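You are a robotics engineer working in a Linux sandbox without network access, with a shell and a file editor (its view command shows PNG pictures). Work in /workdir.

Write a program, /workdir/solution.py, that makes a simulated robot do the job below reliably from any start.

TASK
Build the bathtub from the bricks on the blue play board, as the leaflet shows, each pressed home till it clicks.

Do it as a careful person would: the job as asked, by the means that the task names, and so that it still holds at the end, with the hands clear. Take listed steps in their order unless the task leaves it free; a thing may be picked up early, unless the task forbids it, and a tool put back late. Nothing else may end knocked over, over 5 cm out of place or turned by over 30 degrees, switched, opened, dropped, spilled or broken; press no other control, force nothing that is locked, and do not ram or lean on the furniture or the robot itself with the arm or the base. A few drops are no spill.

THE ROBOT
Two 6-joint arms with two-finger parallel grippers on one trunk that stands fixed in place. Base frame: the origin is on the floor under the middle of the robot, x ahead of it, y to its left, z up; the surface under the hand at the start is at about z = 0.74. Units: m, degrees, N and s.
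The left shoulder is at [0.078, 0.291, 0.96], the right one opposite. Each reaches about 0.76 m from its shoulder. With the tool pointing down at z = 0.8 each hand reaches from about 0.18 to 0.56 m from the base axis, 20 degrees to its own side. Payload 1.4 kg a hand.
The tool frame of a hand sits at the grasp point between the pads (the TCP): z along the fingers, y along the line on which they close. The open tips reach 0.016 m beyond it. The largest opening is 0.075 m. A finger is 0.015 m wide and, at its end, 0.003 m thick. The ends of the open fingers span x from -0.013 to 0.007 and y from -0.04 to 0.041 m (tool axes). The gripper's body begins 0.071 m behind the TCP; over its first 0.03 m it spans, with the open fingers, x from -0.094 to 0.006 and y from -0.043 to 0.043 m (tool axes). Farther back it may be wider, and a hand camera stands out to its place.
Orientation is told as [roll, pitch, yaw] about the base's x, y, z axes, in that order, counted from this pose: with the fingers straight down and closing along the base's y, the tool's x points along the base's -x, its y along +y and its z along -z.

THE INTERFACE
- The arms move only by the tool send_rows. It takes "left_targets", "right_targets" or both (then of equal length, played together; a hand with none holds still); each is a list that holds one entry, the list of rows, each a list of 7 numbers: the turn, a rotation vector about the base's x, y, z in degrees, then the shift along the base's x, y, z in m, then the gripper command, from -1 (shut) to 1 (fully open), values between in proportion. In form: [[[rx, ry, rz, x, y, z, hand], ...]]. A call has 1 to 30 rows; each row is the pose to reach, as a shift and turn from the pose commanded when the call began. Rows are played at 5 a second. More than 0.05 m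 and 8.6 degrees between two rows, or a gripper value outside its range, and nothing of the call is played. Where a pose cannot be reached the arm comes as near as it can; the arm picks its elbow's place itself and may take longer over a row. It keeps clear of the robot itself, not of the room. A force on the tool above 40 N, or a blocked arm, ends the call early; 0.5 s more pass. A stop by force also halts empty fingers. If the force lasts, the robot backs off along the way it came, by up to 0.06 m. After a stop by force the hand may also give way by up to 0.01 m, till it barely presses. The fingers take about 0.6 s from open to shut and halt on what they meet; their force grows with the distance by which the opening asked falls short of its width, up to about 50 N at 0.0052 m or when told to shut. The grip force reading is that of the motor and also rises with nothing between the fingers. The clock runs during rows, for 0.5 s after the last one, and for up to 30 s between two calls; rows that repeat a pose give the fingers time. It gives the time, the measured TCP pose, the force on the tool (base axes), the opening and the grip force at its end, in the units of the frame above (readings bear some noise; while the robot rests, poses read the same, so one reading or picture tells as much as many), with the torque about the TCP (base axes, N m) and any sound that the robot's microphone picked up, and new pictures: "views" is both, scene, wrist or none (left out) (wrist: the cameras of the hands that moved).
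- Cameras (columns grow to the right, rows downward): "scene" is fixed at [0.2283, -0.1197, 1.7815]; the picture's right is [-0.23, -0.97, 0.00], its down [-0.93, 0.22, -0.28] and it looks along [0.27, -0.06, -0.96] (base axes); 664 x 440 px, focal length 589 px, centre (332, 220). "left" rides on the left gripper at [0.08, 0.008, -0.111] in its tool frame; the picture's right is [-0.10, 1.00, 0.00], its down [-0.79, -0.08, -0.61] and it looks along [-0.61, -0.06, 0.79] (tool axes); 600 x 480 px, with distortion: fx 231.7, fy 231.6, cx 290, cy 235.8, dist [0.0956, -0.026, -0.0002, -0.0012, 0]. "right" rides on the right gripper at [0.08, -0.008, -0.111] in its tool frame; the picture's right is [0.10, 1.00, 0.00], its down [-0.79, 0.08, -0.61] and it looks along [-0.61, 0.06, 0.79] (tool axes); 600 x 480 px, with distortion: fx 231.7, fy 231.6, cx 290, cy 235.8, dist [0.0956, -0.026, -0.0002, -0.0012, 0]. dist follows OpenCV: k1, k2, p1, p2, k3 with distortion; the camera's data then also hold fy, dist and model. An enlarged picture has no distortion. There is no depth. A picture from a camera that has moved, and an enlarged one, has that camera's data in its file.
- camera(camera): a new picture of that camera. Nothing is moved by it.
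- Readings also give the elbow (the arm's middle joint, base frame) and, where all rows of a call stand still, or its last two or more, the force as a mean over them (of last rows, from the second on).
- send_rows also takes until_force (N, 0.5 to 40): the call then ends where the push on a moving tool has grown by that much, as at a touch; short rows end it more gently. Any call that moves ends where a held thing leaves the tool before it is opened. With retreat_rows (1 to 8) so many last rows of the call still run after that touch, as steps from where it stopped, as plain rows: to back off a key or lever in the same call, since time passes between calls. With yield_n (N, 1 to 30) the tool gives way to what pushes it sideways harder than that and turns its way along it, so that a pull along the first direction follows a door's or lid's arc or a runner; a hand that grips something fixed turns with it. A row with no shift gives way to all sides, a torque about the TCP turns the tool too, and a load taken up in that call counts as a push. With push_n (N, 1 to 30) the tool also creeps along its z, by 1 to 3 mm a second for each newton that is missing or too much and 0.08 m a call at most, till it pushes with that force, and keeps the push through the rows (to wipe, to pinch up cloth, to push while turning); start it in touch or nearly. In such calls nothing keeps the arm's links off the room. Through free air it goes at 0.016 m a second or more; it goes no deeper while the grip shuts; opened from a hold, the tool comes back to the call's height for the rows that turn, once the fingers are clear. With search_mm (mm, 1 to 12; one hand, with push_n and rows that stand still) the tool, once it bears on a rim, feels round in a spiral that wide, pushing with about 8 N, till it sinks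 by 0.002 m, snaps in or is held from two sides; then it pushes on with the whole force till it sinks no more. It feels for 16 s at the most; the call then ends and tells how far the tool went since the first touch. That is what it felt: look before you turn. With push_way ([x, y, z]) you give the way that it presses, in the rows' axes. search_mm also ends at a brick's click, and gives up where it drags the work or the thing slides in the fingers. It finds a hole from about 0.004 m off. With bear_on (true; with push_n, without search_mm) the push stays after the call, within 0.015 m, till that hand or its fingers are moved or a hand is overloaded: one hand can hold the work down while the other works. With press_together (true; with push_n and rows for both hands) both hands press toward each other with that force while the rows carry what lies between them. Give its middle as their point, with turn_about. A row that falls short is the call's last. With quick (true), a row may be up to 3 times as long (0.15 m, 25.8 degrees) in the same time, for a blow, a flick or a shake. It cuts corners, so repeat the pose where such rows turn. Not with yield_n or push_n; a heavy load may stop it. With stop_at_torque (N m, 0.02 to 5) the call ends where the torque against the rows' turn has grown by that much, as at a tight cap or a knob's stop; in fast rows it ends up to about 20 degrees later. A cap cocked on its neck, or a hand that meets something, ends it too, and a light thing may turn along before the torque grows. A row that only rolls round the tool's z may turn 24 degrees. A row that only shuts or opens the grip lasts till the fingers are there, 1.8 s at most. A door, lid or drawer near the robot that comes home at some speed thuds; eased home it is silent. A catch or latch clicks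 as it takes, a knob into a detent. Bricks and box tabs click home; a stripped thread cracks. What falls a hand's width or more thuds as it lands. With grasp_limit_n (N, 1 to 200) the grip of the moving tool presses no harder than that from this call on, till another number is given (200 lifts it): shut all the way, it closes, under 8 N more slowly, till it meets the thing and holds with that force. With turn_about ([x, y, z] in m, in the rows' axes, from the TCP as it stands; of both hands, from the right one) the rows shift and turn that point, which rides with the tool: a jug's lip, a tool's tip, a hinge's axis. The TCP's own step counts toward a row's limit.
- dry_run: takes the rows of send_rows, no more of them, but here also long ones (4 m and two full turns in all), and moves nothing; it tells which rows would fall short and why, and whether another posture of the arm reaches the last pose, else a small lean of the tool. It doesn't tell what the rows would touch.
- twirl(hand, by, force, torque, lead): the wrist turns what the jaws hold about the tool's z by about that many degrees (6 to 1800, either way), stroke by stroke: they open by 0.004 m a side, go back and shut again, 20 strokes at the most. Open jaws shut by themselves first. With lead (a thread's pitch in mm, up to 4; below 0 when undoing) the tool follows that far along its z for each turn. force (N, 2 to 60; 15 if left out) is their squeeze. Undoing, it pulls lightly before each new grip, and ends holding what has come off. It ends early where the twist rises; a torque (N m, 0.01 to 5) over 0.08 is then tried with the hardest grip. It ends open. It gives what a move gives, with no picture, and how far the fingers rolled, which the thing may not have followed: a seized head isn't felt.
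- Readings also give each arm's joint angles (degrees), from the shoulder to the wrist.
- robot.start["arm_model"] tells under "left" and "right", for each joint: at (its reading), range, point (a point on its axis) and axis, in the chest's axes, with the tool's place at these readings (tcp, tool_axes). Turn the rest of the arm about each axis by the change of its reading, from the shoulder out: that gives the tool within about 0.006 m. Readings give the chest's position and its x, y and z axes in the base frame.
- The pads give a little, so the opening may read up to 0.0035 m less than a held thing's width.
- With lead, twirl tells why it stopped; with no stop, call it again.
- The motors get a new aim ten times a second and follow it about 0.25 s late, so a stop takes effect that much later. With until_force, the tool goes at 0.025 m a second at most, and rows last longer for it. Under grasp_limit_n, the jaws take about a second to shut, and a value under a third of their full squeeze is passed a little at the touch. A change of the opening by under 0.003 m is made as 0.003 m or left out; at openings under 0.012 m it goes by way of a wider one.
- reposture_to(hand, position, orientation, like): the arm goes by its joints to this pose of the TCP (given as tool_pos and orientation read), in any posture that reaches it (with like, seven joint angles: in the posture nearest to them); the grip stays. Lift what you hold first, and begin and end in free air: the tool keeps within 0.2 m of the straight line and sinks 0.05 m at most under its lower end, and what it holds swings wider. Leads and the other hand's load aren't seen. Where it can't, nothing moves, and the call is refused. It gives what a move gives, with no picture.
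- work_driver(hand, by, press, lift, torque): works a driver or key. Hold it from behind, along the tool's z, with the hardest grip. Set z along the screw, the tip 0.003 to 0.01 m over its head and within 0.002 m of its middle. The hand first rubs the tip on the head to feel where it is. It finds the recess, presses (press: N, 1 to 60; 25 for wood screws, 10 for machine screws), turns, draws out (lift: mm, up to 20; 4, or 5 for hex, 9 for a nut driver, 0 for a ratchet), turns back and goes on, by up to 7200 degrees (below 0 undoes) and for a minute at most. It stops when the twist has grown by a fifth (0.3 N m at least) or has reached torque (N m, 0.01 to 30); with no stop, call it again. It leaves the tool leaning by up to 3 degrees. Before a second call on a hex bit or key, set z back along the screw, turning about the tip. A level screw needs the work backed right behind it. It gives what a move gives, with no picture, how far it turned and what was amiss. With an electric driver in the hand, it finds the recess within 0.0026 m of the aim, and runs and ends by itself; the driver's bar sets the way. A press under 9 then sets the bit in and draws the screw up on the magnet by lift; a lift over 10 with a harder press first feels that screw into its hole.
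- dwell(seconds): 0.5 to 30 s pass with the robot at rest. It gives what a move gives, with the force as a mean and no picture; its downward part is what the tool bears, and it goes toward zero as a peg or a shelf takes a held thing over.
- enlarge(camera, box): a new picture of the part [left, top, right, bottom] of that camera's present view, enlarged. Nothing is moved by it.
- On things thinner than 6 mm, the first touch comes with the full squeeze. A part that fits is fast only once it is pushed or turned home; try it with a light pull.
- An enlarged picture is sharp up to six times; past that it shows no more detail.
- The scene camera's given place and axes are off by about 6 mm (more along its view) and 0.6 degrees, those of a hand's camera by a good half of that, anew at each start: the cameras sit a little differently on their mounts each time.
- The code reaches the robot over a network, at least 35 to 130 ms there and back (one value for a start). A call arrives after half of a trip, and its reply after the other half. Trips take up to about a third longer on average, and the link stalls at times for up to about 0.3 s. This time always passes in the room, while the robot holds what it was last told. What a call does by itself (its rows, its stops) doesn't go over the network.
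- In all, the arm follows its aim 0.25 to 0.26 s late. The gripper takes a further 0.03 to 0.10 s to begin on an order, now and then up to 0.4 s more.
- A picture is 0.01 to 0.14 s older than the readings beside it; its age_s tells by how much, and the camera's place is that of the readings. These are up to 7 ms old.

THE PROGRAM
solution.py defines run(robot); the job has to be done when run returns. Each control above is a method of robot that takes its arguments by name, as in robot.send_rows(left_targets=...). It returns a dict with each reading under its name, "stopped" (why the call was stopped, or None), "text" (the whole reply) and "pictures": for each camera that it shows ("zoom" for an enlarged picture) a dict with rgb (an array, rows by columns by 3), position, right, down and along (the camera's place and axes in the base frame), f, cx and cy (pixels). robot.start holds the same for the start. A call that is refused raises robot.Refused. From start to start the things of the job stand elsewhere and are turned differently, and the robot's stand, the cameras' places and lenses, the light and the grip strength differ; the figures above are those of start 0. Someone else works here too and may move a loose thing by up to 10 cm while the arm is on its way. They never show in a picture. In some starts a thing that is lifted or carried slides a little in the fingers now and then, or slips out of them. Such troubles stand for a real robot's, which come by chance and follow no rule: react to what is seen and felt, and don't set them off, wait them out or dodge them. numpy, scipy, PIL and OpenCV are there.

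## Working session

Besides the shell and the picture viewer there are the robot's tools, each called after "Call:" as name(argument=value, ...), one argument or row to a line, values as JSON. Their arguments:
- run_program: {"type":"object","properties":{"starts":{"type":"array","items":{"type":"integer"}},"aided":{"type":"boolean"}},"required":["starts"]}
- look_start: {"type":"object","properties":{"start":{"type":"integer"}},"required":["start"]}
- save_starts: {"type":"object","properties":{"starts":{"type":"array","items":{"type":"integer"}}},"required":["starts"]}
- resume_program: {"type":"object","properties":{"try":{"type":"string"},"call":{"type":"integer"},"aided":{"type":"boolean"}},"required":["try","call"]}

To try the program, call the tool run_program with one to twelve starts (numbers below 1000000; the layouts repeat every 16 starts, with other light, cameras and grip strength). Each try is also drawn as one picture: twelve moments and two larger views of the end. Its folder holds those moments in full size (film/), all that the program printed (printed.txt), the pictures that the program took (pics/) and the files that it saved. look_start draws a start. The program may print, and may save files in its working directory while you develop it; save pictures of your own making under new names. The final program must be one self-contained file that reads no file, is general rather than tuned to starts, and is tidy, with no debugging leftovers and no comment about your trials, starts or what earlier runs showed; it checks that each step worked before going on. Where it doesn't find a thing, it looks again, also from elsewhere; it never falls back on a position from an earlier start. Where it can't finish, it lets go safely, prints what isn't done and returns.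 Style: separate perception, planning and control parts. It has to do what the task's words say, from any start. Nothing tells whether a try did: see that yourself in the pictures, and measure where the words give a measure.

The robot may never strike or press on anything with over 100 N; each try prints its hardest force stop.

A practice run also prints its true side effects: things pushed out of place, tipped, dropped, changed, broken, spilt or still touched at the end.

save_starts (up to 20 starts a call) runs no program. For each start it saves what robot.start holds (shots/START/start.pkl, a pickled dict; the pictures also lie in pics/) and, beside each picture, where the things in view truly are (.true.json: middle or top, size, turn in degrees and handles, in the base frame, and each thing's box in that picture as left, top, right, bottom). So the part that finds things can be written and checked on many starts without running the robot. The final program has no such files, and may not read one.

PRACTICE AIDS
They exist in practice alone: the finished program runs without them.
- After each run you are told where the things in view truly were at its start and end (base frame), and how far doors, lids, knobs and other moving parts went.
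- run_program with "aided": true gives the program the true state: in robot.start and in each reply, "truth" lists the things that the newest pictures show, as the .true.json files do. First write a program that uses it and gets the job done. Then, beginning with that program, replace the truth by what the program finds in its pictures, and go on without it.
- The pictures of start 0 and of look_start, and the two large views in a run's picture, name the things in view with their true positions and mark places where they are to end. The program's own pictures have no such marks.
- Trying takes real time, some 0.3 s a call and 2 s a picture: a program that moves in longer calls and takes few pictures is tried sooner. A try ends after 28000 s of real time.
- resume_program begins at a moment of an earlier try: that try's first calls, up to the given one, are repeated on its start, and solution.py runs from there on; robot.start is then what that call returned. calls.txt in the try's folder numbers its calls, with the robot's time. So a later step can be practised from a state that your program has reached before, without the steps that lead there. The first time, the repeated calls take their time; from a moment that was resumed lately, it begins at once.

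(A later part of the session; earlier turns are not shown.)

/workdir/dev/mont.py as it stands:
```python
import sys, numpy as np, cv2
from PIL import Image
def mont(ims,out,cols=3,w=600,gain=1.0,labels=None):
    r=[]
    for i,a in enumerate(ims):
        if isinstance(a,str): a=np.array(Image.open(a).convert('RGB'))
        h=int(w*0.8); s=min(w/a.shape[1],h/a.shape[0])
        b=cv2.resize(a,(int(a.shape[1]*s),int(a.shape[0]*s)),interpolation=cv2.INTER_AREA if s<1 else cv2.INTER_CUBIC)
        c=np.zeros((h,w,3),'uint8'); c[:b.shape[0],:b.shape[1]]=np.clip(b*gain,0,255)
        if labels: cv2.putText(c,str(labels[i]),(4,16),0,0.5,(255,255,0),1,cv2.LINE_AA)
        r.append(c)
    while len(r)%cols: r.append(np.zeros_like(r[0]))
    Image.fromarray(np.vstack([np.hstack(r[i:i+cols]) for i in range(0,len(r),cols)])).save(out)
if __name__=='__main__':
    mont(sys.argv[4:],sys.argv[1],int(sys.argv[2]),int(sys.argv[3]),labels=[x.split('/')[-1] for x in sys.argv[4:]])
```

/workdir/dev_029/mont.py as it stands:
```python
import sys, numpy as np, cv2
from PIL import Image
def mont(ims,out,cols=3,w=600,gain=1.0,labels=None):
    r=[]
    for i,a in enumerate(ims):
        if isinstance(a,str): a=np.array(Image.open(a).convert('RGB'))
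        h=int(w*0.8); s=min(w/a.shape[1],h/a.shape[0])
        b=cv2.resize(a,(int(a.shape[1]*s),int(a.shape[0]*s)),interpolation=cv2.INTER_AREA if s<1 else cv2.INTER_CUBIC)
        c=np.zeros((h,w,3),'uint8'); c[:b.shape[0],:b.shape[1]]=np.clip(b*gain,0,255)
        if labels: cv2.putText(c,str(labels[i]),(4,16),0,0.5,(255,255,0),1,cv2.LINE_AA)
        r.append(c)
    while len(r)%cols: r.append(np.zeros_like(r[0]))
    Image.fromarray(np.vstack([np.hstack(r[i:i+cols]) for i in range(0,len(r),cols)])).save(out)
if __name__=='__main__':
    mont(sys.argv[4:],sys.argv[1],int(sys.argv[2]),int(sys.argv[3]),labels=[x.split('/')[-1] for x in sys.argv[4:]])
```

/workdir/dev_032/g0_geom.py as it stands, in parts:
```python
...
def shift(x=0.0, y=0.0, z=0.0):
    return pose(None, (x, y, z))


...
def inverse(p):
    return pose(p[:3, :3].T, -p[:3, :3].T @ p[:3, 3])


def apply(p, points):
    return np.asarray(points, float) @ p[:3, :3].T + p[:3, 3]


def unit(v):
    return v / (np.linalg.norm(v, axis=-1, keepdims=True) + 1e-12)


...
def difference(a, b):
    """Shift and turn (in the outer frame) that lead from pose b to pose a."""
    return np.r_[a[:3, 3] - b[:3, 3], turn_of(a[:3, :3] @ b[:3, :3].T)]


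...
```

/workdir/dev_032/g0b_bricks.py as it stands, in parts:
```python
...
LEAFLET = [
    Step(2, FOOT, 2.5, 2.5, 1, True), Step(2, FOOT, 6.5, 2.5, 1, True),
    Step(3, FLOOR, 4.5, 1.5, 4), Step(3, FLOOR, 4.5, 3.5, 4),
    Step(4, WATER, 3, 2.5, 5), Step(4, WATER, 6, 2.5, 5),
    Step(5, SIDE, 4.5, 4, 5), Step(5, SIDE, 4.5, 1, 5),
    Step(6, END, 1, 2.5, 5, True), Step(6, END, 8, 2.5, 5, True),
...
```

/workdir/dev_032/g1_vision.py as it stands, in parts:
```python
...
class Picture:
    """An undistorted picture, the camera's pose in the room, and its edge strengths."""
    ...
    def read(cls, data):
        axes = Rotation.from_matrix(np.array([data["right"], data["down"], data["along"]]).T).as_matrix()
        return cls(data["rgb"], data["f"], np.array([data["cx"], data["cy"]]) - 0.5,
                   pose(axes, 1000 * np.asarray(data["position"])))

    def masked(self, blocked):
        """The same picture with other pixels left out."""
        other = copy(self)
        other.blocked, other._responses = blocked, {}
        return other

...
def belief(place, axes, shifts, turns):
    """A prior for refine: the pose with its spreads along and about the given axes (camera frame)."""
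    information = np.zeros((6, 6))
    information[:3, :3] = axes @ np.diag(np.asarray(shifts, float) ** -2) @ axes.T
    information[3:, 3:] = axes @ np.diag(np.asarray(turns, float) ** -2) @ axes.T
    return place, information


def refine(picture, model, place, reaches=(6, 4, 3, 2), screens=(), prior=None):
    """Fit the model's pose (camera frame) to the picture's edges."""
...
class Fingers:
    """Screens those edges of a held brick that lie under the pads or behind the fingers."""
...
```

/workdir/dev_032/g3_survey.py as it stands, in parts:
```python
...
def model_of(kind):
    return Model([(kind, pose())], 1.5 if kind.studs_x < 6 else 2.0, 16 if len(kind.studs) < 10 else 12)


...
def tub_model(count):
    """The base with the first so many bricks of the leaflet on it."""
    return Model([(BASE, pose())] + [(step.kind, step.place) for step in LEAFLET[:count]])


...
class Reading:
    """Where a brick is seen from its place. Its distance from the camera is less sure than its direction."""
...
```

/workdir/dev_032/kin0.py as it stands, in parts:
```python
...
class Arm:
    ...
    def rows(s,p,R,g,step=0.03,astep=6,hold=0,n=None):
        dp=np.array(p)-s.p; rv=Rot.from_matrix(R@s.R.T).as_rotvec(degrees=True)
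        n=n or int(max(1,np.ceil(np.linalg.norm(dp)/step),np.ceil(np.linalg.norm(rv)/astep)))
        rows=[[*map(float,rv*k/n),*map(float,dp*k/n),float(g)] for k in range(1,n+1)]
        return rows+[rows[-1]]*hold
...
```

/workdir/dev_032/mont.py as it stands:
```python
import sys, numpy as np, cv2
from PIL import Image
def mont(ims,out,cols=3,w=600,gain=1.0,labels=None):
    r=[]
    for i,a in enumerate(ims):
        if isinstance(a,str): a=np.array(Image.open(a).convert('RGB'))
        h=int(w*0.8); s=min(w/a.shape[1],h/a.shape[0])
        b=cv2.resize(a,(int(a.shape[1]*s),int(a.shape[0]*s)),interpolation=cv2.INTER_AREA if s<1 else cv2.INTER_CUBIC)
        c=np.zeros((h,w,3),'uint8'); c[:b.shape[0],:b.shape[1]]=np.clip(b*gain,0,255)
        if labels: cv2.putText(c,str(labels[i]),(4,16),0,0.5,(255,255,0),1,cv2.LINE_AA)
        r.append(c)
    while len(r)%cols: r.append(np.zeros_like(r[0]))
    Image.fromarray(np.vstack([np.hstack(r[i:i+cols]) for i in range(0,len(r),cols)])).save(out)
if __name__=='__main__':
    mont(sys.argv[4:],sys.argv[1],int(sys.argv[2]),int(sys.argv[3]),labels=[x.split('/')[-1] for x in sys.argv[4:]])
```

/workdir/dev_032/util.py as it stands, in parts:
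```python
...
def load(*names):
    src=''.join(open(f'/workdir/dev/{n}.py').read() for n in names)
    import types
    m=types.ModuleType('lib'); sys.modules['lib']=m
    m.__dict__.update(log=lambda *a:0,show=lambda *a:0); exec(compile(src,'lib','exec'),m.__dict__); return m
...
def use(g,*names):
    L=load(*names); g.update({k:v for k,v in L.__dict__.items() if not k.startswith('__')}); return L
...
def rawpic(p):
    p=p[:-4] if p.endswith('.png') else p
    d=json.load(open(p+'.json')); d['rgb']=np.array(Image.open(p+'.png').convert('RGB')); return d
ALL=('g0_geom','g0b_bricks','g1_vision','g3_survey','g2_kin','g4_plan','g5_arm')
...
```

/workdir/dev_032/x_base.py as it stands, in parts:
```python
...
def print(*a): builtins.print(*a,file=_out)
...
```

```bash
cd /workdir/dev; cat g5_arm.py x_dev.py replay.py util.py; cat /tmp/e.py /tmp/e1.py; cat /tmp/c.sh
```

```text
# =============================================================================
# Control: one arm with its gripper and its camera
# =============================================================================

FRICTION = np.array([0.24, 0.84, 0.52, 0.38, 0.4, 0.34])
STIFFNESS = np.array([80.0, 80.0, 80.0, 10.0, 10.0, 10.0])
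TRIMMING = [1, 3, 4, 5]
SPRING_BACK = 2.5


class Setback(Exception):
    """A step did not go as planned, and the table has to be looked at again."""


class Stopped(Setback):
    """The robot ended a move by itself, as it does when something holds the tool back."""


class Arm:
    """Moves by joint angles, allowing for friction and for the error of its readings."""

    def __init__(self, robot, side):
        start = robot.start
        self.robot, self.side, self.reply = robot, side, start
        self.kinematics = Kinematics(start["arm_model"][side], 1000 * np.array(start["chest position"]))
        self.commanded, self.opening = read_pose(start, side), WIDEST
        self.lens = {key: value for key, value in start["pictures"][side].items() if key != "rgb"}
        self.tool_in_camera = inverse(Picture.read(start["pictures"][side]).camera) @ self.commanded
        self.error, self.friction = np.zeros(6), FRICTION.copy()
        self.slack, self.trimmed, self.lift = np.array([0.8 * FRICTION] * 2), np.zeros(6), 1.0
        self.slack[:, 1] = 1.2, 0.7
        self.clicks, self.adrift, self.calibrated = 0, True, False

    @property
    def angles(self):
        return np.delete(self.reply[self.side + "_joint angles"], 2)

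    @property
    def width(self):
        return 1000 * self.reply[self.side + "_gripper_width"]

    @property
    def pose(self):
        return self.pose_at(self.angles)

    @property
    def camera(self):
        return self.pose @ inverse(self.tool_in_camera)

    def _error_at(self, tool):
        return (self.error.reshape(2, 3) @ turn(self.kinematics.bearing(tool) * Z).T).ravel()

    def pose_at(self, angles):
        read = self.kinematics.forward(angles)
        return nudged(read, self._error_at(read))

    def angles_for(self, tool):
        return self.kinematics.solve(nudged(tool, -self._error_at(tool)))[0]

    def margin(self, tool):
        return self.kinematics.margin(nudged(tool, -self._error_at(tool)))

    def correct(self, tool):
        """Take this as the true pose of the tool."""
        read = self.kinematics.forward(self.angles)
        self.error = (difference(tool, read).reshape(2, 3) @ turn(self.kinematics.bearing(read) * Z)).ravel()

    def send(self, commands, opening=None):
        """Play joint commands, a row each, with more rows in between where a step is too long."""
        self.opening = self.opening if opening is None else min(opening, WIDEST)
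        poses = [self.commanded]
        for command in commands:
            last, goal = poses[-1], self.kinematics.forward(command)
            step = difference(goal, last)
            count = int(max(norm(step[:3]) / 48, norm(step[3:]) / 8.2)) + 1
            poses += [blend(last, goal, (i + 1) / count) for i in range(count)]
        for start in range(1, len(poses), 30):
            batch = poses[start:start + 30]
            steps = [difference(p, self.commanded) for p in batch]
            rows = [[*step[3:].tolist(), *(step[:3] / 1000).tolist(), 2 * self.opening / WIDEST - 1] for step in steps]
            self.reply = self.robot.send_rows(**{self.side + "_targets": [rows]})
            self.clicks += str(self.reply.get("heard")).count("click")
            if self.reply.get('heard') or 'held' in str(self.reply['stopped']): log('  HEARD', self.reply.get('heard'), self.reply['stopped'])
            self.commanded = batch[-1]
            if self.reply["stopped"]:
                self.commanded, self.adrift = read_pose(self.reply, self.side), True
                raise Stopped(f"the {self.side} arm {self.reply['stopped'].split(';')[0]}")

    def anchor(self):
        """Rows count from the last command, which a stop leaves unsure: give the present pose outright."""
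        if self.adrift:
            here = self.reply
            try:
                self.reply = self.robot.reposture_to(
                    hand=self.side, position=here[self.side + "_tool_pos"],
                    orientation=here[self.side + "_orientation"], like=here[self.side + "_joint angles"])
            except self.robot.Refused:
                return
            self.commanded, self.adrift = read_pose(here, self.side), False

    def follow(self, path, opening=None, free=True):
        """Run through joint angles. In free air, learn the joints' friction; else a stop just means a touch."""
        steps = np.diff([self.angles, *path], axis=0)
        commands, way = [], np.zeros(6)
        for angles, step in zip(path, steps):
            way = np.where(np.abs(step) > 0.03, np.sign(step), way)
            commands.append(angles + self.friction * way)
        if not free:
            return self.push(commands + commands[-1:], opening)
        self.send(commands + commands[-1:], opening)
        if not self.adrift and path[-1][2] > 45:
            short = np.clip(path[-1] - self.angles, -0.5, 0.5) * (np.abs(steps[-3:].sum(0)) > 0.8)
            self.friction = np.clip(self.friction + 0.2 * way * short, 0.5 * FRICTION, 2 * FRICTION)

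    def push(self, commands, opening=None):
        """Play commands against something that bears the tool; after a stop, the arm springs back a little."""
        try:
            self.send(commands, opening)
        except Stopped as e:
            log('  push stopped', str(e)[30:90])
            self.commanded = shift(0, 0, -SPRING_BACK) @ self.commanded
            self.rest(rows=1)

    def glide(self, *goals, pace=12.0, opening=None, free=True):
        """Move the tool along straight lines, by pace millimetres a row."""
        path, last = [], self.pose
        for goal in goals:
            path += [self.angles_for(p) for p in straight(last, goal, pace)]
            last = goal
        self.follow(path, opening, free)

    def rest(self, opening=None, rows=2):
        """Stop pushing, and then set the fingers."""
        self.send([self.angles] * rows, opening)

    def lower(self, goal, depth=25):
        """Go down to a pose and on, by so much at most, till something bears the tool."""
        last = np.inf
        for extra in range(4, depth, 6):
            self.glide(shift(0, 0, -extra) @ goal, pace=7, free=False)
            height = self.pose[2, 3]
            if height > goal[2, 3] - extra + 7 or height > last - 2.5:
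                break
            last = height
        self.rest(rows=1)

    def trim(self, point, error, again, landing):
        """Mend a small error (x, y, z, yaw) at a point by kicks that overcome the joints' friction.

        With landing, the tool hops: the shoulder lifts it a little and sets it down again.
        With again, the error is what the last trim left, and the kicks are tuned by it."""
        angles, tool = self.angles, self.pose
        local = shift(*apply(inverse(tool), point))
        effects = np.array([difference(self.pose_at(angles + step) @ local, tool @ local)[[0, 1, 2, 5]]
                            for step in np.eye(6)[TRIMMING]]).T
        change = np.zeros(6)
        change[TRIMMING] = np.linalg.solve(effects, -np.asarray(error))
        if again:
            self._tune(change, landing)
        drop, change[1] = change[1], change[1] * (not landing)
        way = np.sign(change) * (np.abs(change) > 0.05)
        self.trimmed = change * np.abs(way)
        kick = angles + way * (self.slack[(way > 0) * 1, range(6)] + np.minimum(np.abs(change), 0.6)) + self.trimmed
        hold, shoulder = angles + self.trimmed, np.eye(6)[1]
        if landing:
            up, down = -(self.friction[1] + self.lift) * shoulder, (self.friction[1] + max(drop, 0)) * shoulder
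            self.push([angles + up, kick + up, kick + up, hold + down, hold + down + 0.6 * shoulder])
        else:
            self.push([kick, kick, hold])

    def _tune(self, left, landing):
        way = np.sign(self.trimmed)
        if landing and np.abs(left - self.trimmed)[3:5].max() < 0.035:
            self.lift = min(self.lift + 0.2, 2.5)
            return
        self.lift -= 0.03 * landing
        for joint in np.flatnonzero(way):
            index = int(way[joint] > 0), joint
            self.slack[index] = np.clip(self.slack[index] + np.clip(0.6 * way[joint] * left[joint], -0.15, 0.15),
                                        0, 2.5 * FRICTION[joint])

    def press(self, point, force, righting=(0, 0, 0)):
        """Press straight down through a point for a moment, while the tool turns about it by righting."""
        angles, tool, pivot = self.angles, self.pose, shift(*point)
        change = self.angles_for(pivot @ pose(turn(righting)) @ inverse(pivot) @ tool) - self.angles_for(tool)
        change += self.friction * np.clip(change / 0.2, -1, 1) * [1, 0, 0, 0, 1, 1]
        bend = np.degrees(self.kinematics.torques(angles, point, -force * Z) / STIFFNESS)
        self.push([angles + change + share * bend for share in (0.3, 0.6, 0.85, 1, 1, 1, 0.5, 0.05)])
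        log('press', force, 'right', np.array(righting), 'dq', self.angles - angles, self.reply.get('heard'))

    def picture(self, points, border=0.0):
        """An enlarged picture that shows these points of the room and a border around them, the gripper masked."""
        camera = self.camera
        points = apply(inverse(camera), np.vstack([points + border * way for way in (X, -X, Y, -Y)]))
        flat = np.clip(points[:, :2] / np.maximum(points[:, 2:], 20), -1.3, 1.3)
        square = (flat ** 2).sum(1, keepdims=True)
        k1, k2 = self.lens["dist"][:2]
        pixels = self.lens["f"] * flat * (1 + k1 * square + k2 * square ** 2) + [self.lens["cx"], self.lens["cy"]]
        size = np.array(self.robot.start["pictures"][self.side]["rgb"].shape[1::-1])
        half = np.minimum(size / 2, size / 2 * max(1 / 6, (np.ptp(pixels, axis=0) / size).max()))
        middle = np.clip((pixels.min(0) + pixels.max(0)) / 2, half, size - half)
        box = np.r_[middle - half, middle + half].round().astype(int).tolist()
        picture = Picture.read(self.robot.enlarge(camera=self.side, box=box)["pictures"]["zoom"])
        picture.camera = camera
        picture.blocked = gripper_mask(picture, self.tool_in_camera, self.width)
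        return picture

    def calibrate(self):
        """Find out how the camera sits on the gripper, from the look of the fingers."""
        shots = []
        for opening in (WIDEST, 22.0):
            self.rest(opening)
            picture = self.picture(apply(self.pose, list(product((-25, 15), (-62, 62), (-35, 25)))))
            picture.blocked[:] = 0
            shots.append((picture, self.width))
        score, tool = locate_fingers(shots, self.tool_in_camera)
        if score > 0.5:
            self.tool_in_camera, self.calibrated = tool, True

    def top_view(self):
        """The table under the camera as seen from straight above."""
        foot = self.camera[:3, 3] * [1, 1, 0] + STUD_LEVEL * Z
        frame = pose(turn(self.kinematics.bearing(self.pose) * Z), foot)
        tiles = [self.picture(apply(frame, list(product(outward, across, [0]))))
                 for outward in ((-125, 90), (80, 295)) for across in ((-185, 5), (-5, 185))]
        return top_view(tiles, self.camera)


# ---- development helpers ----
import pickle, builtins, os, time, sys, traceback
np.set_printoptions(suppress=True, linewidth=220, precision=2)
_out = open('out.txt', 'a', buffering=1)
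def print(*a):
    builtins.print(*a, file=_out)
T0 = time.time()
class Rec:
    def __init__(s, robot): s.robot = robot; s.start = s.start0 = robot.start; s.log = []; s.Refused = robot.Refused; s.calls = 0
    def __getattr__(s, n):
        def f(**kw):
            r = getattr(s.robot, n)(**kw); s.calls += 1
            s.log.append((n, kw, {k: v for k, v in r.items() if k not in ('pictures', 'truth')})); return r
        return f
rec = Rec
log = print
_n = [0]
def show(picture, fit, tag):
    img = picture.rgb.copy(); img[picture.blocked > 0] = img[picture.blocked > 0] * 0.7
    px = picture.project(apply(fit.place, fit.rows[:, :3]))
    for p, s in zip(px, fit.support): cv2.circle(img, tuple((np.clip(p, -99, 999) * 16).round().astype(int).tolist()), 9, (255, 255, 0) if s > .4 else (255, 0, 0), -1, cv2.LINE_AA, 4)
    _n[0] += 1; cv2.imwrite('d%03d_%s.jpg' % (_n[0], tag), img[..., ::-1]); _out.write('[%d]' % _n[0])
def keep(view, found):
    _n[0] += 1; pickle.dump(dict(rgb=view.rgb, f=view.f, centre=view.centre, camera=view.camera, blocked=view.blocked), open('v%03d.pkl' % _n[0], 'wb'))
    print('[%d] view' % _n[0], ' '.join('%s%d:%d' % (p.kind.colour[:2], len(p.kind.studs), 100 * p.evidence) for p in found))
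def dump(b):
    pickle.dump(b.right.robot.log, open('log.pkl', 'wb')); return 'END rt %.0f' % (time.time() - T0)
def freeze(b):
    robot = b.right.robot
    if time.time() - T0 > CAP or os.path.exists('/tmp/stop') or os.path.exists('stop'): raise Defeat('of the time cap')
    if b.scene.tub is None: return ''
    def part(p): return dict(kind=KINDS.index(p.kind), place=p.place, evidence=p.evidence, level=p.level, lost=p.lost, view=id(p.view) if p.view is not None else None)
    def arm(a): return {k: (v if k != 'reply' else {x: y for x, y in v.items() if x not in ('pictures', 'arm_model')}) for k, v in a.__dict__.items() if k not in ('robot', 'kinematics')}
    d = dict(arms=[arm(a) for a in b.arms], board=b.scene.board.__dict__, loose=[part(p) for p in b.scene.loose], tub=part(b.scene.tub), built=b.scene.built,
             active=b.active.side, moved=b.planner.has_moved_base)
    if not os.path.exists('start.pkl'): pickle.dump(robot.start0, open('start.pkl', 'wb'))
    pickle.dump(d, open('s%04d.pkl' % robot.calls, 'wb')); return ''
def thaw(robot, path):
    d = pickle.load(open(path, 'rb')); robot.start = robot.start0 = pickle.load(open(os.path.dirname(path) + '/start.pkl', 'rb')); b = Builder(robot); views = {None: None}
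    for a, s in zip(b.arms, d['arms']): a.__dict__.update(s)
    b.active = b.right if d['active'] == 'right' else b.left; b.planner.has_moved_base = d['moved']
    def part(p): k = KINDS[p['kind']]; return Part(k, p['place'], tub_model(d['built']) if k == BASE else model_of(k), p['evidence'], p['level'], False, views.setdefault(p['view'], object()), p['lost'])
    b.scene.__dict__.update(board=Board(**d['board']), loose=[part(p) for p in d['loose']], tub=part(d['tub']), built=d['built'])
    robot.calls = int(path[-8:-4]); return b
CAP = 9000
# replay.py RUN [built] : re-run the run's own solution on its recorded replies from a frozen state, dump the inputs of gauges
import sys,os,pickle,glob,json,types,numpy as np
from PIL import Image
run=sys.argv[1]; B0=int(sys.argv[2]); D=f'/workdir/runs/{run}'; W=f'/tmp/rp/{run}'; os.makedirs(W,exist_ok=True); os.chdir(W)
if os.path.exists('out.txt'): os.remove('out.txt')
m=types.ModuleType('sol'); sys.modules['sol']=m; exec(compile(open(D+'/solution.py').read(),'sol','exec'),m.__dict__)
L=pickle.load(open(D+'/log.pkl','rb'))
S=[f for f in sorted(glob.glob(D+'/s[0-9]*.pkl')) if pickle.load(open(f,'rb'))['built']>=B0][0]; i0=int(S[-8:-4])
PICS=sorted(glob.glob(D+'/pics/*_zoom.json'),key=lambda p:int(os.path.basename(p).split('_')[0]))
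PICS=PICS[sum(n=='enlarge' for n,_,_ in L[:i0]):]
class End(BaseException): pass
class Fake:
    Refused=KeyError
    def __init__(s): s.i=i0; s.last=None; s.log=[]
    def __getattr__(s,n):
        def f(**kw):
            if s.i>=len(L) or L[s.i][0]!=n: raise End
            r=dict(L[s.i][2]); s.i+=1
            if n=='enlarge':
                p=PICS.pop(0)[:-5]; d=json.load(open(p+'.json')); d['rgb']=np.array(Image.open(p+'.png').convert('RGB')); r['pictures']={'zoom':d}; s.last=p
            return r
        return f
fake=Fake(); out=[]; b=m.thaw(fake,S)
m.show=m.keep=m.freeze=lambda *a: None
B=m.Builder; g0,r0,p0,h0,k0=B.gauge,B.recover,B.press,B.sight_held,B.pick; st=dict(first=True,seq=0,act=None)
def recover(b):
    if st.pop('first',0): return
    if b.held is None and not b.scene.known(m.BASE): raise End
    r0(b)
def pick(b,a,part,grasp):
    r=k0(b,a,part,grasp)
    if r: st.update(seq=st['seq']+1,hold0=b.held.hold.copy(),act=None,pickpic=fake.last)
    return r
def press(b,step,reading,count): st['act']='regrip' if count>3 and count%2==0 else 'press'; p0(b,step,reading,count)
def held(b,picture,reach): st['cam']=picture.camera.copy(); return h0(b,picture,reach)
def gauge(b,step,reach):
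    a=b.right; r=g0(b,step,reach)
    out.append(dict(run=run,seq=st['seq'],step=m.LEAFLET.index(step),reach=reach,tub=b.scene.tub.place.copy(),tic=a.tool_in_camera.copy(),width=a.width,clicks=a.clicks*(reach<20),hold0=st['hold0'],pickpic=st['pickpic'],
        hold=b.held.hold.copy(),shut=b.held.grasp.shut.copy(),by_studs=b.held.grasp.by_studs,cam=st['cam'],pic=fake.last,act=st['act'],error=r.error.copy(),h=r.centred_height)); st['act']=None
    return r
B.gauge,B.recover,B.press,B.sight_held,B.pick=gauge,recover,press,held,pick
try: b.build()
except (End,m.Defeat): pass
pickle.dump(out,open(f'/tmp/rp/{run}.pkl','wb')); print(run,fake.i,len(L),len(out))
import pickle,sys,glob,os
sys.path.insert(0,'/workdir/dev')
from mont import mont
def load(*names):
    src=''.join(open(f'/workdir/dev/{n}.py').read() for n in names)
    import types
    m=types.ModuleType('lib'); sys.modules['lib']=m
    m.__dict__.update(log=lambda *a:0,show=lambda *a:0); exec(compile(src,'lib','exec'),m.__dict__); return m
import cv2,numpy as np
def draw(pic,rows,place,sup=None,img=None,s=1,col=(255,255,0)):
    img=cv2.resize(pic.rgb,None,fx=s,fy=s,interpolation=cv2.INTER_CUBIC) if img is None else img
    px=(pic.project(rows[:,:3]@place[:3,:3].T+place[:3,3])+.5)*s-.5
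    for i,p in enumerate(px):
        if abs(p).max()>1e4: continue
        c=col if sup is None or sup[i]>.4 else (255,0,0)
        cv2.circle(img,tuple((p*16).round().astype(int)),10,c,-1,cv2.LINE_AA,4)
    return img
def use(g,*names):
    L=load(*names); g.update({k:v for k,v in L.__dict__.items() if not k.startswith('__')}); return L
np.set_printoptions(suppress=True,linewidth=200,precision=2)
import json
from PIL import Image
def rawpic(p):
    p=p[:-4] if p.endswith('.png') else p
    d=json.load(open(p+'.json')); d['rgb']=np.array(Image.open(p+'.png').convert('RGB')); return d
ALL=('g0_geom','g0b_bricks','g1_vision','g3_survey','g2_kin','g4_plan','g5_arm')
def names(g): return {'green base':g['BASE'],'yellow':g['FOOT'],'white two-by-eight':g['FLOOR'],'blue two':g['WATER'],'white one-by-six':g['SIDE'],'white one-by-four':g['END'],'pink':g['BATHER'],'brown':g['TRAY'],'purple':g['SOAP'],'grey one':g['PIPE'],'red':g['HOT'],'blue round':g['COLD'],'grey two':g['SPOUT']}
_run = run
def run(robot):
    try: _run(robot)
    except Exception: log('CRASH', traceback.format_exc()[-1200:])
CAP = 11000
#!/bin/bash
# c.sh run pattern before after [nth]   compact context, only key lines unless ALL=1
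f=/workdir/runs/$1/out.txt; F='fit |sight moved|== call'; [ -n "$ALL" ] && F='== call'
grep -v -E "$F" $f > /tmp/c.txt; n=$(grep -n -E "$2" /tmp/c.txt | sed -n "${5:-1}p" | cut -d: -f1); a=$((n-$3)); [ $a -lt 1 ] && a=1
sed -n "$a,$((n+$4))p" /tmp/c.txt | sed -E 's/ E \[ ?-?0\. +-?0\. +/ E[/; s/ +/ /g; s/ (brick|plate)//; s/ lift .*//; s/ t [0-9.]+$//; s/([0-9]\.[0-9])[0-9]/\1/g; s/\[ /[/g' | cut -c1-${W:-130}
```

```bash
mkdir -p /tmp/b; cat > /tmp/b/b1.py <<'EOF'
import sys; sys.path.insert(0,'/workdir/dev')
from util import *
use(globals(),*ALL)
E=[]
for f in sorted(glob.glob('/tmp/rp/032_*.pkl')): E+=pickle.load(open(f,'rb'))
from itertools import groupby
def anchored(e,pic,hold0,guess):
    step=LEAFLET[e['step']]; model=model_of(step.kind); tool=e['tic']
    screens=[(tub_model(e['step']),inverse(pic.camera)@e['tub']),(Fingers(pic,tool,e['width']),tool)]
    p=pic.masked(0*pic.blocked); nominal=tool@inverse(hold0)
    prior=belief(nominal,tool[:3,:3],(5,1,5),(.15,3,.15))
    place=tool@inverse(guess)
    # start from the last fit's picture position at the nominal attitude and depth
    c=apply(place,model.centre); n=apply(nominal,model.centre); start=shift(*(c*n[2]/c[2]-n))@nominal
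    return refine(p,model,start,(6,4,3,2,2),screens,prior)
for (run,seq),g in groupby(E,key=lambda e:(e['run'],e['seq'])):
    g=list(g); st=g[0]['step']
    if st<int(sys.argv[1]): continue
    step=LEAFLET[st]; model=model_of(step.kind); rows=[]
    for e in g:
        pic=Picture.read(rawpic(e['pic'])); pic.camera=e['cam']; tool=e['tic']
        fit=anchored(e,pic,e['hold0'],e['hold'])
        n=apply(tool@inverse(e['hold0']),model.centre); c=apply(fit.place,model.centre); o=apply(tool@inverse(e['hold']),model.centre)
        s=unit(n); cr=unit(np.cross(tool[:3,1],s))
        d=difference(inverse(tool)@fit.place,inverse(e['hold0']))
        r=Reading(step,e['tub'],e['cam']@fit.place,e['cam'][:3,3])
        rows.append([(c-n)@s,(c-n)@cr,(c-n)@tool[:3,1],d[4],(o-n)@s,fit.score,r.height,r.centred_height,e['clicks'],pic.f/n[2]])
    R=np.array(rows); k=R[:,8]>0
    print(run[-2:],st,str(step.kind)[:9],'n%2d'%len(g),'depth %.1f sd %.2f (old %.1f sd %.2f)'%(np.median(R[:,0]),R[:,0].std(),np.median(R[:,4]),R[:,4].std()),'cross %.2f..%.2f'%(R[:,1].min(),R[:,1].max()),'y %.2f sd %.2f'%(np.median(R[:,2]),R[:,2].std()),'pitch %.1f sd %.1f'%(np.median(R[:,3]),R[:,3].std()),'sc %.2f'%np.median(R[:,5]),'px/mm %.1f'%np.median(R[:,9]),('home z %.1f ch %.1f'%(R[k][-1,6],R[k][-1,7]) if k.any() else ''))
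EOF
cd /tmp/b; time python b1.py 12
```

```text
36 12 purple 1x n 5 depth -0.8 sd 0.91 (old -1.0 sd 0.79) cross -0.20..0.12 y 0.05 sd 0.07 pitch -0.2 sd 0.4 sc 0.69 px/mm 5.0 home z 1.9 ch -0.3
36 13 grey 1x2  n 6 depth 0.8 sd 0.64 (old 0.6 sd 0.60) cross -0.32..-0.19 y 0.05 sd 0.07 pitch -0.6 sd 0.3 sc 0.65 px/mm 5.1 home z 1.0 ch -0.1
36 14 blue 1x1  n 1 depth 3.4 sd 0.00 (old 3.3 sd 0.00) cross -1.61..-1.61 y 0.04 sd 0.00 pitch 0.6 sd 0.0 sc 0.75 px/mm 4.0 
36 14 blue 1x1  n 1 depth 4.2 sd 0.00 (old 4.0 sd 0.00) cross -0.54..-0.54 y 0.15 sd 0.00 pitch 0.8 sd 0.0 sc 0.78 px/mm 4.1 
36 14 blue 1x1  n 5 depth 3.2 sd 2.29 (old 3.3 sd 1.71) cross -0.77..-0.35 y 0.20 sd 0.09 pitch 0.4 sd 0.4 sc 0.76 px/mm 4.9 home z 1.8 ch -0.7
36 15 red 1x1 r n 7 depth -0.5 sd 0.80 (old -0.5 sd 0.98) cross -0.53..-0.30 y 0.16 sd 0.05 pitch -0.9 sd 0.3 sc 0.69 px/mm 5.0 home z 1.0 ch 0.2
36 16 grey 1x2  n 9 depth 0.8 sd 1.42 (old 0.7 sd 2.13) cross -0.98..-0.20 y -0.02 sd 0.14 pitch -0.6 sd 0.8 sc 0.67 px/mm 5.0 home z 1.9 ch -0.1
36 17 grey 2x2  n 7 depth 0.4 sd 0.65 (old 0.4 sd 0.54) cross -1.13..-0.23 y 0.11 sd 0.05 pitch 0.3 sd 0.1 sc 0.76 px/mm 5.0 home z -0.5 ch -0.1
37 12 purple 1x n 5 depth 1.3 sd 1.29 (old 1.2 sd 1.26) cross -0.11..0.15 y -0.06 sd 0.04 pitch 0.2 sd 0.3 sc 0.69 px/mm 5.0 home z 2.1 ch -0.3
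37 13 grey 1x2  n28 depth 0.1 sd 0.27 (old -0.2 sd 0.64) cross -0.97..-0.34 y 0.09 sd 0.07 pitch -0.2 sd 0.2 sc 0.74 px/mm 5.1 home z -0.8 ch 0.4
37 14 blue 1x1  n12 depth 1.9 sd 1.12 (old 3.5 sd 1.58) cross -0.11..0.17 y 0.09 sd 0.08 pitch 0.8 sd 0.5 sc 0.76 px/mm 5.3 home z 0.8 ch -0.1
37 15 red 1x1 r n 8 depth -0.5 sd 2.72 (old -0.8 sd 2.61) cross -0.52..-0.08 y -0.01 sd 0.24 pitch -1.9 sd 0.8 sc 0.69 px/mm 5.0 
37 15 red 1x1 r n 9 depth 0.8 sd 2.49 (old 0.3 sd 2.09) cross -3.30..-1.58 y 0.15 sd 0.18 pitch -0.9 sd 0.3 sc 0.70 px/mm 5.1 home z 3.0 ch -0.0
37 16 grey 1x2  n 9 depth -0.9 sd 0.90 (old -2.1 sd 0.62) cross 0.26..0.61 y -0.04 sd 0.03 pitch -0.4 sd 0.5 sc 0.72 px/mm 4.9 home z 1.2 ch -0.0
37 17 grey 2x2  n 9 depth 0.7 sd 0.06 (old 0.6 sd 0.06) cross -0.16..-0.13 y 0.11 sd 0.01 pitch 0.3 sd 0.1 sc 0.76 px/mm 5.0 home z -0.2 ch 0.3
38 12 purple 1x n 5 depth -1.3 sd 1.10 (old -1.7 sd 0.29) cross -0.23..0.13 y 0.08 sd 0.14 pitch -0.5 sd 0.7 sc 0.69 px/mm 4.9 home z 2.6 ch -0.2
38 13 grey 1x2  n27 depth -0.1 sd 0.76 (old -0.5 sd 2.59) cross -0.75..-0.36 y -0.06 sd 0.78 pitch -0.9 sd 0.5 sc 0.70 px/mm 5.1 
38 13 grey 1x2  n17 depth 1.1 sd 0.80 (old 0.8 sd 1.75) cross -0.24..0.08 y -0.03 sd 0.99 pitch 0.2 sd 0.3 sc 0.66 px/mm 5.2 
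38 13 grey 1x2  n31 depth -3.8 sd 3.67 (old -4.2 sd 3.74) cross 0.14..5.05 y -0.11 sd 0.25 pitch 0.4 sd 2.0 sc 0.70 px/mm 5.1 home z 2.0 ch -0.5
38 14 blue 1x1  n 7 depth 1.3 sd 2.11 (old 2.7 sd 2.31) cross -4.50..-0.11 y 0.15 sd 0.19 pitch 1.6 sd 0.7 sc 0.74 px/mm 5.5 home z 16.7 ch 16.3
39 12 purple 1x n 4 depth -0.3 sd 0.29 (old 0.2 sd 0.52) cross -0.11..0.07 y -0.01 sd 0.13 pitch -0.1 sd 0.7 sc 0.65 px/mm 5.0 home z 1.0 ch 0.3
39 13 grey 1x2  n14 depth -0.8 sd 0.77 (old -0.4 sd 0.59) cross -0.64..-0.34 y -0.03 sd 0.11 pitch -1.0 sd 0.6 sc 0.73 px/mm 5.0 home z 1.0 ch 0.1
39 14 blue 1x1  n 1 depth 2.9 sd 0.00 (old 3.0 sd 0.00) cross -0.17..-0.17 y 0.16 sd 0.00 pitch 0.9 sd 0.0 sc 0.83 px/mm 4.1 
39 14 blue 1x1  n 9 depth 2.5 sd 2.13 (old 3.6 sd 1.90) cross -0.38..0.07 y 0.14 sd 0.17 pitch 0.5 sd 0.3 sc 0.76 px/mm 5.1 home z 1.5 ch -0.3
39 15 red 1x1 r n 4 depth 0.9 sd 1.75 (old 0.9 sd 1.80) cross -0.43..-0.19 y 0.26 sd 0.14 pitch -0.5 sd 0.5 sc 0.70 px/mm 5.1 
41 12 purple 1x n25 depth -2.1 sd 3.55 (old -2.0 sd 3.94) cross -0.39..8.05 y -0.10 sd 0.06 pitch -1.1 sd 1.3 sc 0.72 px/mm 5.0 home z -0.9 ch -2.6
42 12 purple 1x n 7 depth 0.1 sd 0.34 (old -0.4 sd 0.45) cross -0.24..-0.12 y 0.19 sd 0.04 pitch -0.3 sd 0.4 sc 0.71 px/mm 5.0 home z 0.6 ch 0.3
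42 13 grey 1x2  n 5 depth 1.2 sd 0.48 (old 0.9 sd 0.57) cross -0.38..-0.33 y 0.21 sd 0.08 pitch -1.2 sd 0.1 sc 0.72 px/mm 5.0 home z -0.2 ch 0.1
42 14 blue 1x1  n 1 depth 3.8 sd 0.00 (old 3.8 sd 0.00) cross -0.25..-0.25 y 0.20 sd 0.00 pitch 0.8 sd 0.0 sc 0.83 px/mm 4.0 
42 14 blue 1x1  n 1 depth 3.3 sd 0.00 (old 3.3 sd 0.00) cross -1.04..-1.04 y 0.29 sd 0.00 pitch 1.0 sd 0.0 sc 0.83 px/mm 4.1 
42 14 blue 1x1  n 1 depth 4.3 sd 0.00 (old 4.5 sd 0.00) cross -0.24..-0.24 y 0.16 sd 0.00 pitch 1.1 sd 0.0 sc 0.81 px/mm 4.1 
42 14 blue 1x1  n 7 depth -0.2 sd 1.13 (old 0.0 sd 1.59) cross -1.29..-1.04 y 0.05 sd 0.08 pitch 0.3 sd 0.5 sc 0.81 px/mm 4.9 home z 1.1 ch -0.5
42 15 red 1x1 r n 7 depth -0.4 sd 1.69 (old -0.2 sd 1.20) cross -1.36..-0.23 y -0.12 sd 0.17 pitch -1.1 sd 0.5 sc 0.72 px/mm 5.2 home z 2.3 ch -0.6
42 16 grey 1x2  n 9 depth -2.9 sd 2.16 (old -3.7 sd 2.34) cross -0.12..0.48 y -0.30 sd 0.33 pitch 1.1 sd 0.9 sc 0.66 px/mm 5.1 
44 12 purple 1x n 6 depth 1.0 sd 0.33 (old 0.1 sd 0.51) cross 0.08..0.19 y 0.06 sd 0.05 pitch -0.5 sd 0.5 sc 0.67 px/mm 5.0 home z 0.7 ch 0.8
44 13 grey 1x2  n 9 depth 0.6 sd 0.71 (old 0.4 sd 2.22) cross -0.37..-0.18 y 0.02 sd 0.09 pitch -0.5 sd 0.5 sc 0.70 px/mm 5.1 home z 1.3 ch 0.9
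44 14 blue 1x1  n 6 depth 3.3 sd 2.17 (old 3.9 sd 2.21) cross -0.67..-0.12 y 0.19 sd 0.20 pitch 0.5 sd 0.6 sc 0.79 px/mm 5.0 home z 1.5 ch -0.6
44 15 red 1x1 r n 1 depth -5.4 sd 0.00 (old -5.5 sd 0.00) cross -0.72..-0.72 y -0.43 sd 0.00 pitch -2.3 sd 0.0 sc 0.76 px/mm 4.2 
44 15 red 1x1 r n12 depth -0.1 sd 0.52 (old -0.6 sd 1.29) cross -0.30..2.67 y 0.10 sd 0.10 pitch -1.1 sd 0.3 sc 0.71 px/mm 5.1 
45 12 purple 1x n 6 depth -0.5 sd 0.54 (old -1.1 sd 0.56) cross -0.31..-0.20 y 0.03 sd 0.03 pitch -0.5 sd 0.5 sc 0.68 px/mm 5.0 home z 0.9 ch 0.5
45 13 grey 1x2  n12 depth 0.1 sd 0.55 (old 0.3 sd 0.36) cross -0.51..-0.33 y -0.07 sd 0.07 pitch -0.2 sd 0.4 sc 0.74 px/mm 5.1 home z 0.9 ch 0.5
45 14 blue 1x1  n18 depth 1.3 sd 2.14 (old 2.6 sd 1.56) cross -0.91..-0.40 y 0.09 sd 0.11 pitch 0.2 sd 0.5 sc 0.78 px/mm 5.2 home z -3.2 ch 0.5
45 15 red 1x1 r n 5 depth 1.2 sd 1.72 (old 1.4 sd 1.88) cross -0.30..0.31 y 0.07 sd 0.19 pitch -0.4 sd 1.3 sc 0.72 px/mm 5.2 
45 15 red 1x1 r n10 depth 0.3 sd 1.33 (old 0.4 sd 1.36) cross -0.69..0.14 y 0.09 sd 0.20 pitch -0.8 sd 1.3 sc 0.71 px/mm 5.1 home z 0.9 ch 0.1
45 16 grey 1x2  n 6 depth -0.3 sd 0.59 (old -0.5 sd 1.40) cross -0.31..-0.01 y -0.12 sd 0.05 pitch -0.4 sd 0.4 sc 0.75 px/mm 5.1 home z 1.9 ch 0.0
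45 17 grey 2x2  n 9 depth 0.1 sd 0.47 (old 0.2 sd 1.63) cross -0.79..13.06 y 0.02 sd 3.39 pitch -0.5 sd 0.5 sc 0.78 px/mm 5.0 home z 4.9 ch -0.4
47 12 purple 1x n 6 depth -1.3 sd 1.36 (old -2.0 sd 0.47) cross -0.20..0.27 y 0.08 sd 0.18 pitch -0.7 sd 0.7 sc 0.67 px/mm 5.0 home z 3.2 ch -0.4
47 13 grey 1x2  n36 depth 1.1 sd 0.41 (old 1.0 sd 0.28) cross -0.17..0.00 y 0.07 sd 0.08 pitch 0.4 sd 0.2 sc 0.69 px/mm 5.1 home z 1.3 ch -0.2
47 14 blue 1x1  n 7 depth 0.3 sd 2.13 (old 0.3 sd 2.17) cross 0.09..0.46 y -0.03 sd 0.13 pitch 0.0 sd 0.2 sc 0.80 px/mm 5.0 home z 0.7 ch -0.7
47 15 red 1x1 r n 6 depth -0.4 sd 1.53 (old -0.3 sd 0.71) cross -0.20..0.02 y 0.20 sd 0.19 pitch -0.2 sd 0.3 sc 0.73 px/mm 5.0 home z 3.6 ch -0.3
47 16 grey 1x2  n35 depth -2.1 sd 2.07 (old -4.1 sd 2.31) cross -0.48..0.12 y -0.28 sd 0.43 pitch 0.5 sd 0.7 sc 0.69 px/mm 5.1 
real	0m18.819s
user	0m17.756s
sys	0m0.416s
```

```bash
cd /workdir; /tmp/c.sh 032_start47 "DONE 13" 0 125 | grep -v held | cut -c1-110
```

```text
DONE 13 clicks 1 t 698.0 call 524 rt 2969
PICK grey 1x2 right at [464.7 -495.5 756.6 ] tilt 0 tool z [-0. 0. -1.]
 at [-0.1 0.9 2.0]
 at [2.2 -1.8 2.3]
 at [1.5 -1.2 0.6]
 shut w 14.5 of 15.4 from 39
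SET grey 1x2
 gauge [-2.9 -0.2 38.9 -1.9 0.9 -1.1] h 34.7 x 0.0 lean 0.1 level None
 gauge [-0.8 3.4 8.8 1.4 -0.0 0.5] h 8.4 x 3.5 lean 0.0 level None
 gauge [-1.5 1.6 3.9 0.4 0.3 0.2] h 2.1 x 1.8 lean 0.0 level 4.1
 hop [-1.7 1.6 0. 0. ]
 gauge [-0.9 -0.7 4.0 -0.3 0.3 -0.1] h 2.7 x 0.6 lean 0.0 level 4.1
 hop [-0.9 -0.7 0. 0. ]
 gauge [1.7 -0.5 4.0 -0.5 -0.3 0.3 ] h 6.2 x 0.7 lean 0.0 level 4.1
 hop [1.5 -0.5 0. 0. ]
 gauge [1.1 -0.3 3.8 -1.8 -0.4 -0.0] h 5.3 x 0.5 lean 0.0 level 4.1
 hop [0.9 -0.4 0. 0. ]
 gauge [0.8 -0.2 3.7 -3.1 -0.4 0.4] h 4.8 x 0.3 lean 0.0 level 4.1
ANEW
 gauge [0.1 3.7 4.2 3.1 -0.0 -0.2] h 5.3 x 3.7 lean 0.0 level 4.1
 gauge [0.4 1.5 3.9 1. 0.0 -0.3] h 4.7 x 1.4 lean 0.0 level 4.1
 hop [0.2 1.4 0. 0. ]
 gauge [-0.9 -0.9 4.2 -0. 0.1 -0.2] h 2.8 x 0.8 lean 0.0 level 4.1
 hop [-0.8 -0.9 0. 0. ]
 gauge [1.2 -0.5 3.6 -1.1 -0.1 -0.3] h 5.2 x 0.6 lean 0.0 level 4.1
 hop [0.9 -0.5 0. 0. ]
 gauge [0.1 -0.3 3.9 -2.8 -0.4 0.4 ] h 4.1 x 0.3 lean 0.0 level 4.1
press 29 right [2.8 0.4 -0.4 ] dq [-1.3 0. 0. 0. -2.7 -1. ] None
 gauge [-0.0 -0.1 4.4 0.1 -0.4 0.1] h 4.3 x 0.1 lean 0.0 level 4.1
 hop [0.1 -0.1 0. 0. ]
 gauge [-0.6 -0.2 4.3 0.0 -0.5 -0.2] h 3.4 x 0.1 lean 0.0 level 4.1
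press 29 right [-0.0 0.5 0.2] dq [0.1 0.2 -0.5 0.6 0.2 -0.3] None
 gauge [-0.7 -0.1 4.4 -0.2 -0.1 0.4 ] h 3.3 x 0.0 lean 0.0 level 4.1
 hop [-0.5 -0.1 0. 0. ]
 gauge [0.3 -0.1 4.0 0.1 -0.3 0.5] h 4.4 x 0.1 lean 0.0 level 4.1
press 29 right [-0.1 0.3 -0.5] dq [0.2 0.2 -0.4 0.3 0.3 0.8] None
 gauge [0.4 -0.1 3.9 -0.1 -0.3 -0.1 ] h 4.4 x 0.2 lean 0.0 level 4.1
 hop [0.2 -0.2 0. 0. ]
 gauge [0.0 -0.2 4.3 -0.8 -0.5 -0.0] h 4.4 x 0.2 lean 0.0 level 4.1
press 38 right [0.8 0.5 0.0] dq [-0.4 0.6 -1. 1.1 -0.7 -0.7] None
 gauge [-0.0 -0.1 4.5 -0.7 0.1 0.2 ] h 4.4 x 0.1 lean 0.0 level 4.1
 hop [0.2 0.3 0. 0. ]
 gauge [-1. -0.2 4.4 -0.8 0.5 0.0] h 3.0 x 0.0 lean 0.0 level 4.1
press 29 right [0.8 -0.5 -0.0] dq [-0.3 -0.7 1.1 -1. -0.3 -0.4] None
 gauge [-0.9 -0.3 4.5 -0.5 -0.3 -0.1] h 3.2 x 0.1 lean 0.0 level 4.1
 hop [-0.7 -0.2 0. 0. ]
 gauge [-0.1 -0.2 4.5 -0.6 -0.4 -0.0] h 4.2 x 0.2 lean 0.0 level 4.1
press 29 right [0.6 0.4 0.0] dq [-0.3 0.4 -0.8 0.8 -0.6 -0.5] None
 gauge [-0. -0.1 4.4 -0.0 -0.0 0.7] h 4.4 x 0.1 lean 0.0 level 4.1
 hop [0.2 -0.1 0. 0. ]
 gauge [0.2 -0.2 4.6 0.1 -0.1 0.5] h 4.8 x 0.2 lean 0.0 level 4.1
 hop [0.5 -0.1 0. 0. ]
 gauge [-3.2 1.9 5.3 3.6 0.8 1.0] h 1.5 x 2.6 lean 0.1 level 4.1
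ANEW
 gauge [-2.2 -1.3 4.3 -0.0 0.7 -0.5] h 0.9 x 1.1 lean 0.1 level 4.1
 gauge [-1.0 -0.5 4.0 -0.3 0.4 -0.1] h 2.5 x 0.4 lean 0.0 level 4.1
press 29 right [0.3 -0.4 0.1] dq [-0.2 -0.7 1.1 -0.9 -0.2 -0.4] None
 gauge [-1.3 -0.6 4.2 -0.7 0.2 0.1] h 2.3 x 0.5 lean 0.0 level 4.1
 hop [-1.3 -0.6 0. 0. ]
 gauge [1.3 -0.6 3.9 -1.5 -0.7 -0.1] h 5.5 x 0.7 lean 0.1 level 4.1
 hop [1.0 -0.6 0. 0. ]
 gauge [-1.5 -0.4 4.2 -3.3 -0.5 0.3] h 2.1 x 0.2 lean 0.0 level 4.1
ANEW
 gauge [-1.2 3.6 4.8 3.6 0.4 0.3] h 4.1 x 3.8 lean 0.0 level 4.1
 gauge [-1.3 2.9 4.0 0.9 0.5 -0.3] h 2.8 x 3.1 lean 0.0 level 4.1
 hop [-1.4 2.9 0. 0. ]
 gauge [0.5 -1. 3.9 -0.3 0.0 -0.6] h 4.5 x 1.0 lean 0.0 level 4.1
 hop [0.3 -1.0 0. 0. ]
 gauge [0.1 -0.5 2.8 -1.0 0.2 -0.7] h 3.0 x 0.6 lean 0.0 level 4.1
 hop [-0.7 -0.7 0. 0. ]
 gauge [0.0 -0.6 3.0 -1.4 0.3 -0.7 ] h 3.0 x 0.6 lean 0.0 level 4.1
 HEARD click None
press 29 right [1.4 -0.3 0.7 ] dq [-0.5 -0.1 0.8 -0.8 -0.7 -1. ] click
 gauge [-0.3 -0.7 0.4 -1.4 0.5 0.1] h -0.1 x 0.7 lean 0.0 level 4.1
DONE 14 clicks 1 t 793.4 call 610 rt 3527
PICK blue 1x1 round right at [482.9 -30.5 756.6 ] tilt 0 tool z [-0. -0. -1.]
 at [-2.1 0.5 2.5]
 at [-0.4 0.3 0.6]
 shut w 14.7 of 15.4 from 39
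SET blue 1x1 round
 gauge [1.9 -0.1 38.3 0.8 -0. 0. ] h 41.0 x 0.3 lean 0.0 level None
 gauge [1.9 -2.2 25.2 -0.0 -0.1 -0. ] h 27.7 x 2.4 lean -0.0 level None
 gauge [2.7 0.4 8.2 -0.5 0.2 0. ] h 12.3 x 0.1 lean -0.0 level None
 gauge [-1.1 0.0 3.5 -0.1 -0.4 0. ] h 1.9 x 0.1 lean -0.0 level 4.1
 hop [-1.5 -0.0 0. 0. ]
```

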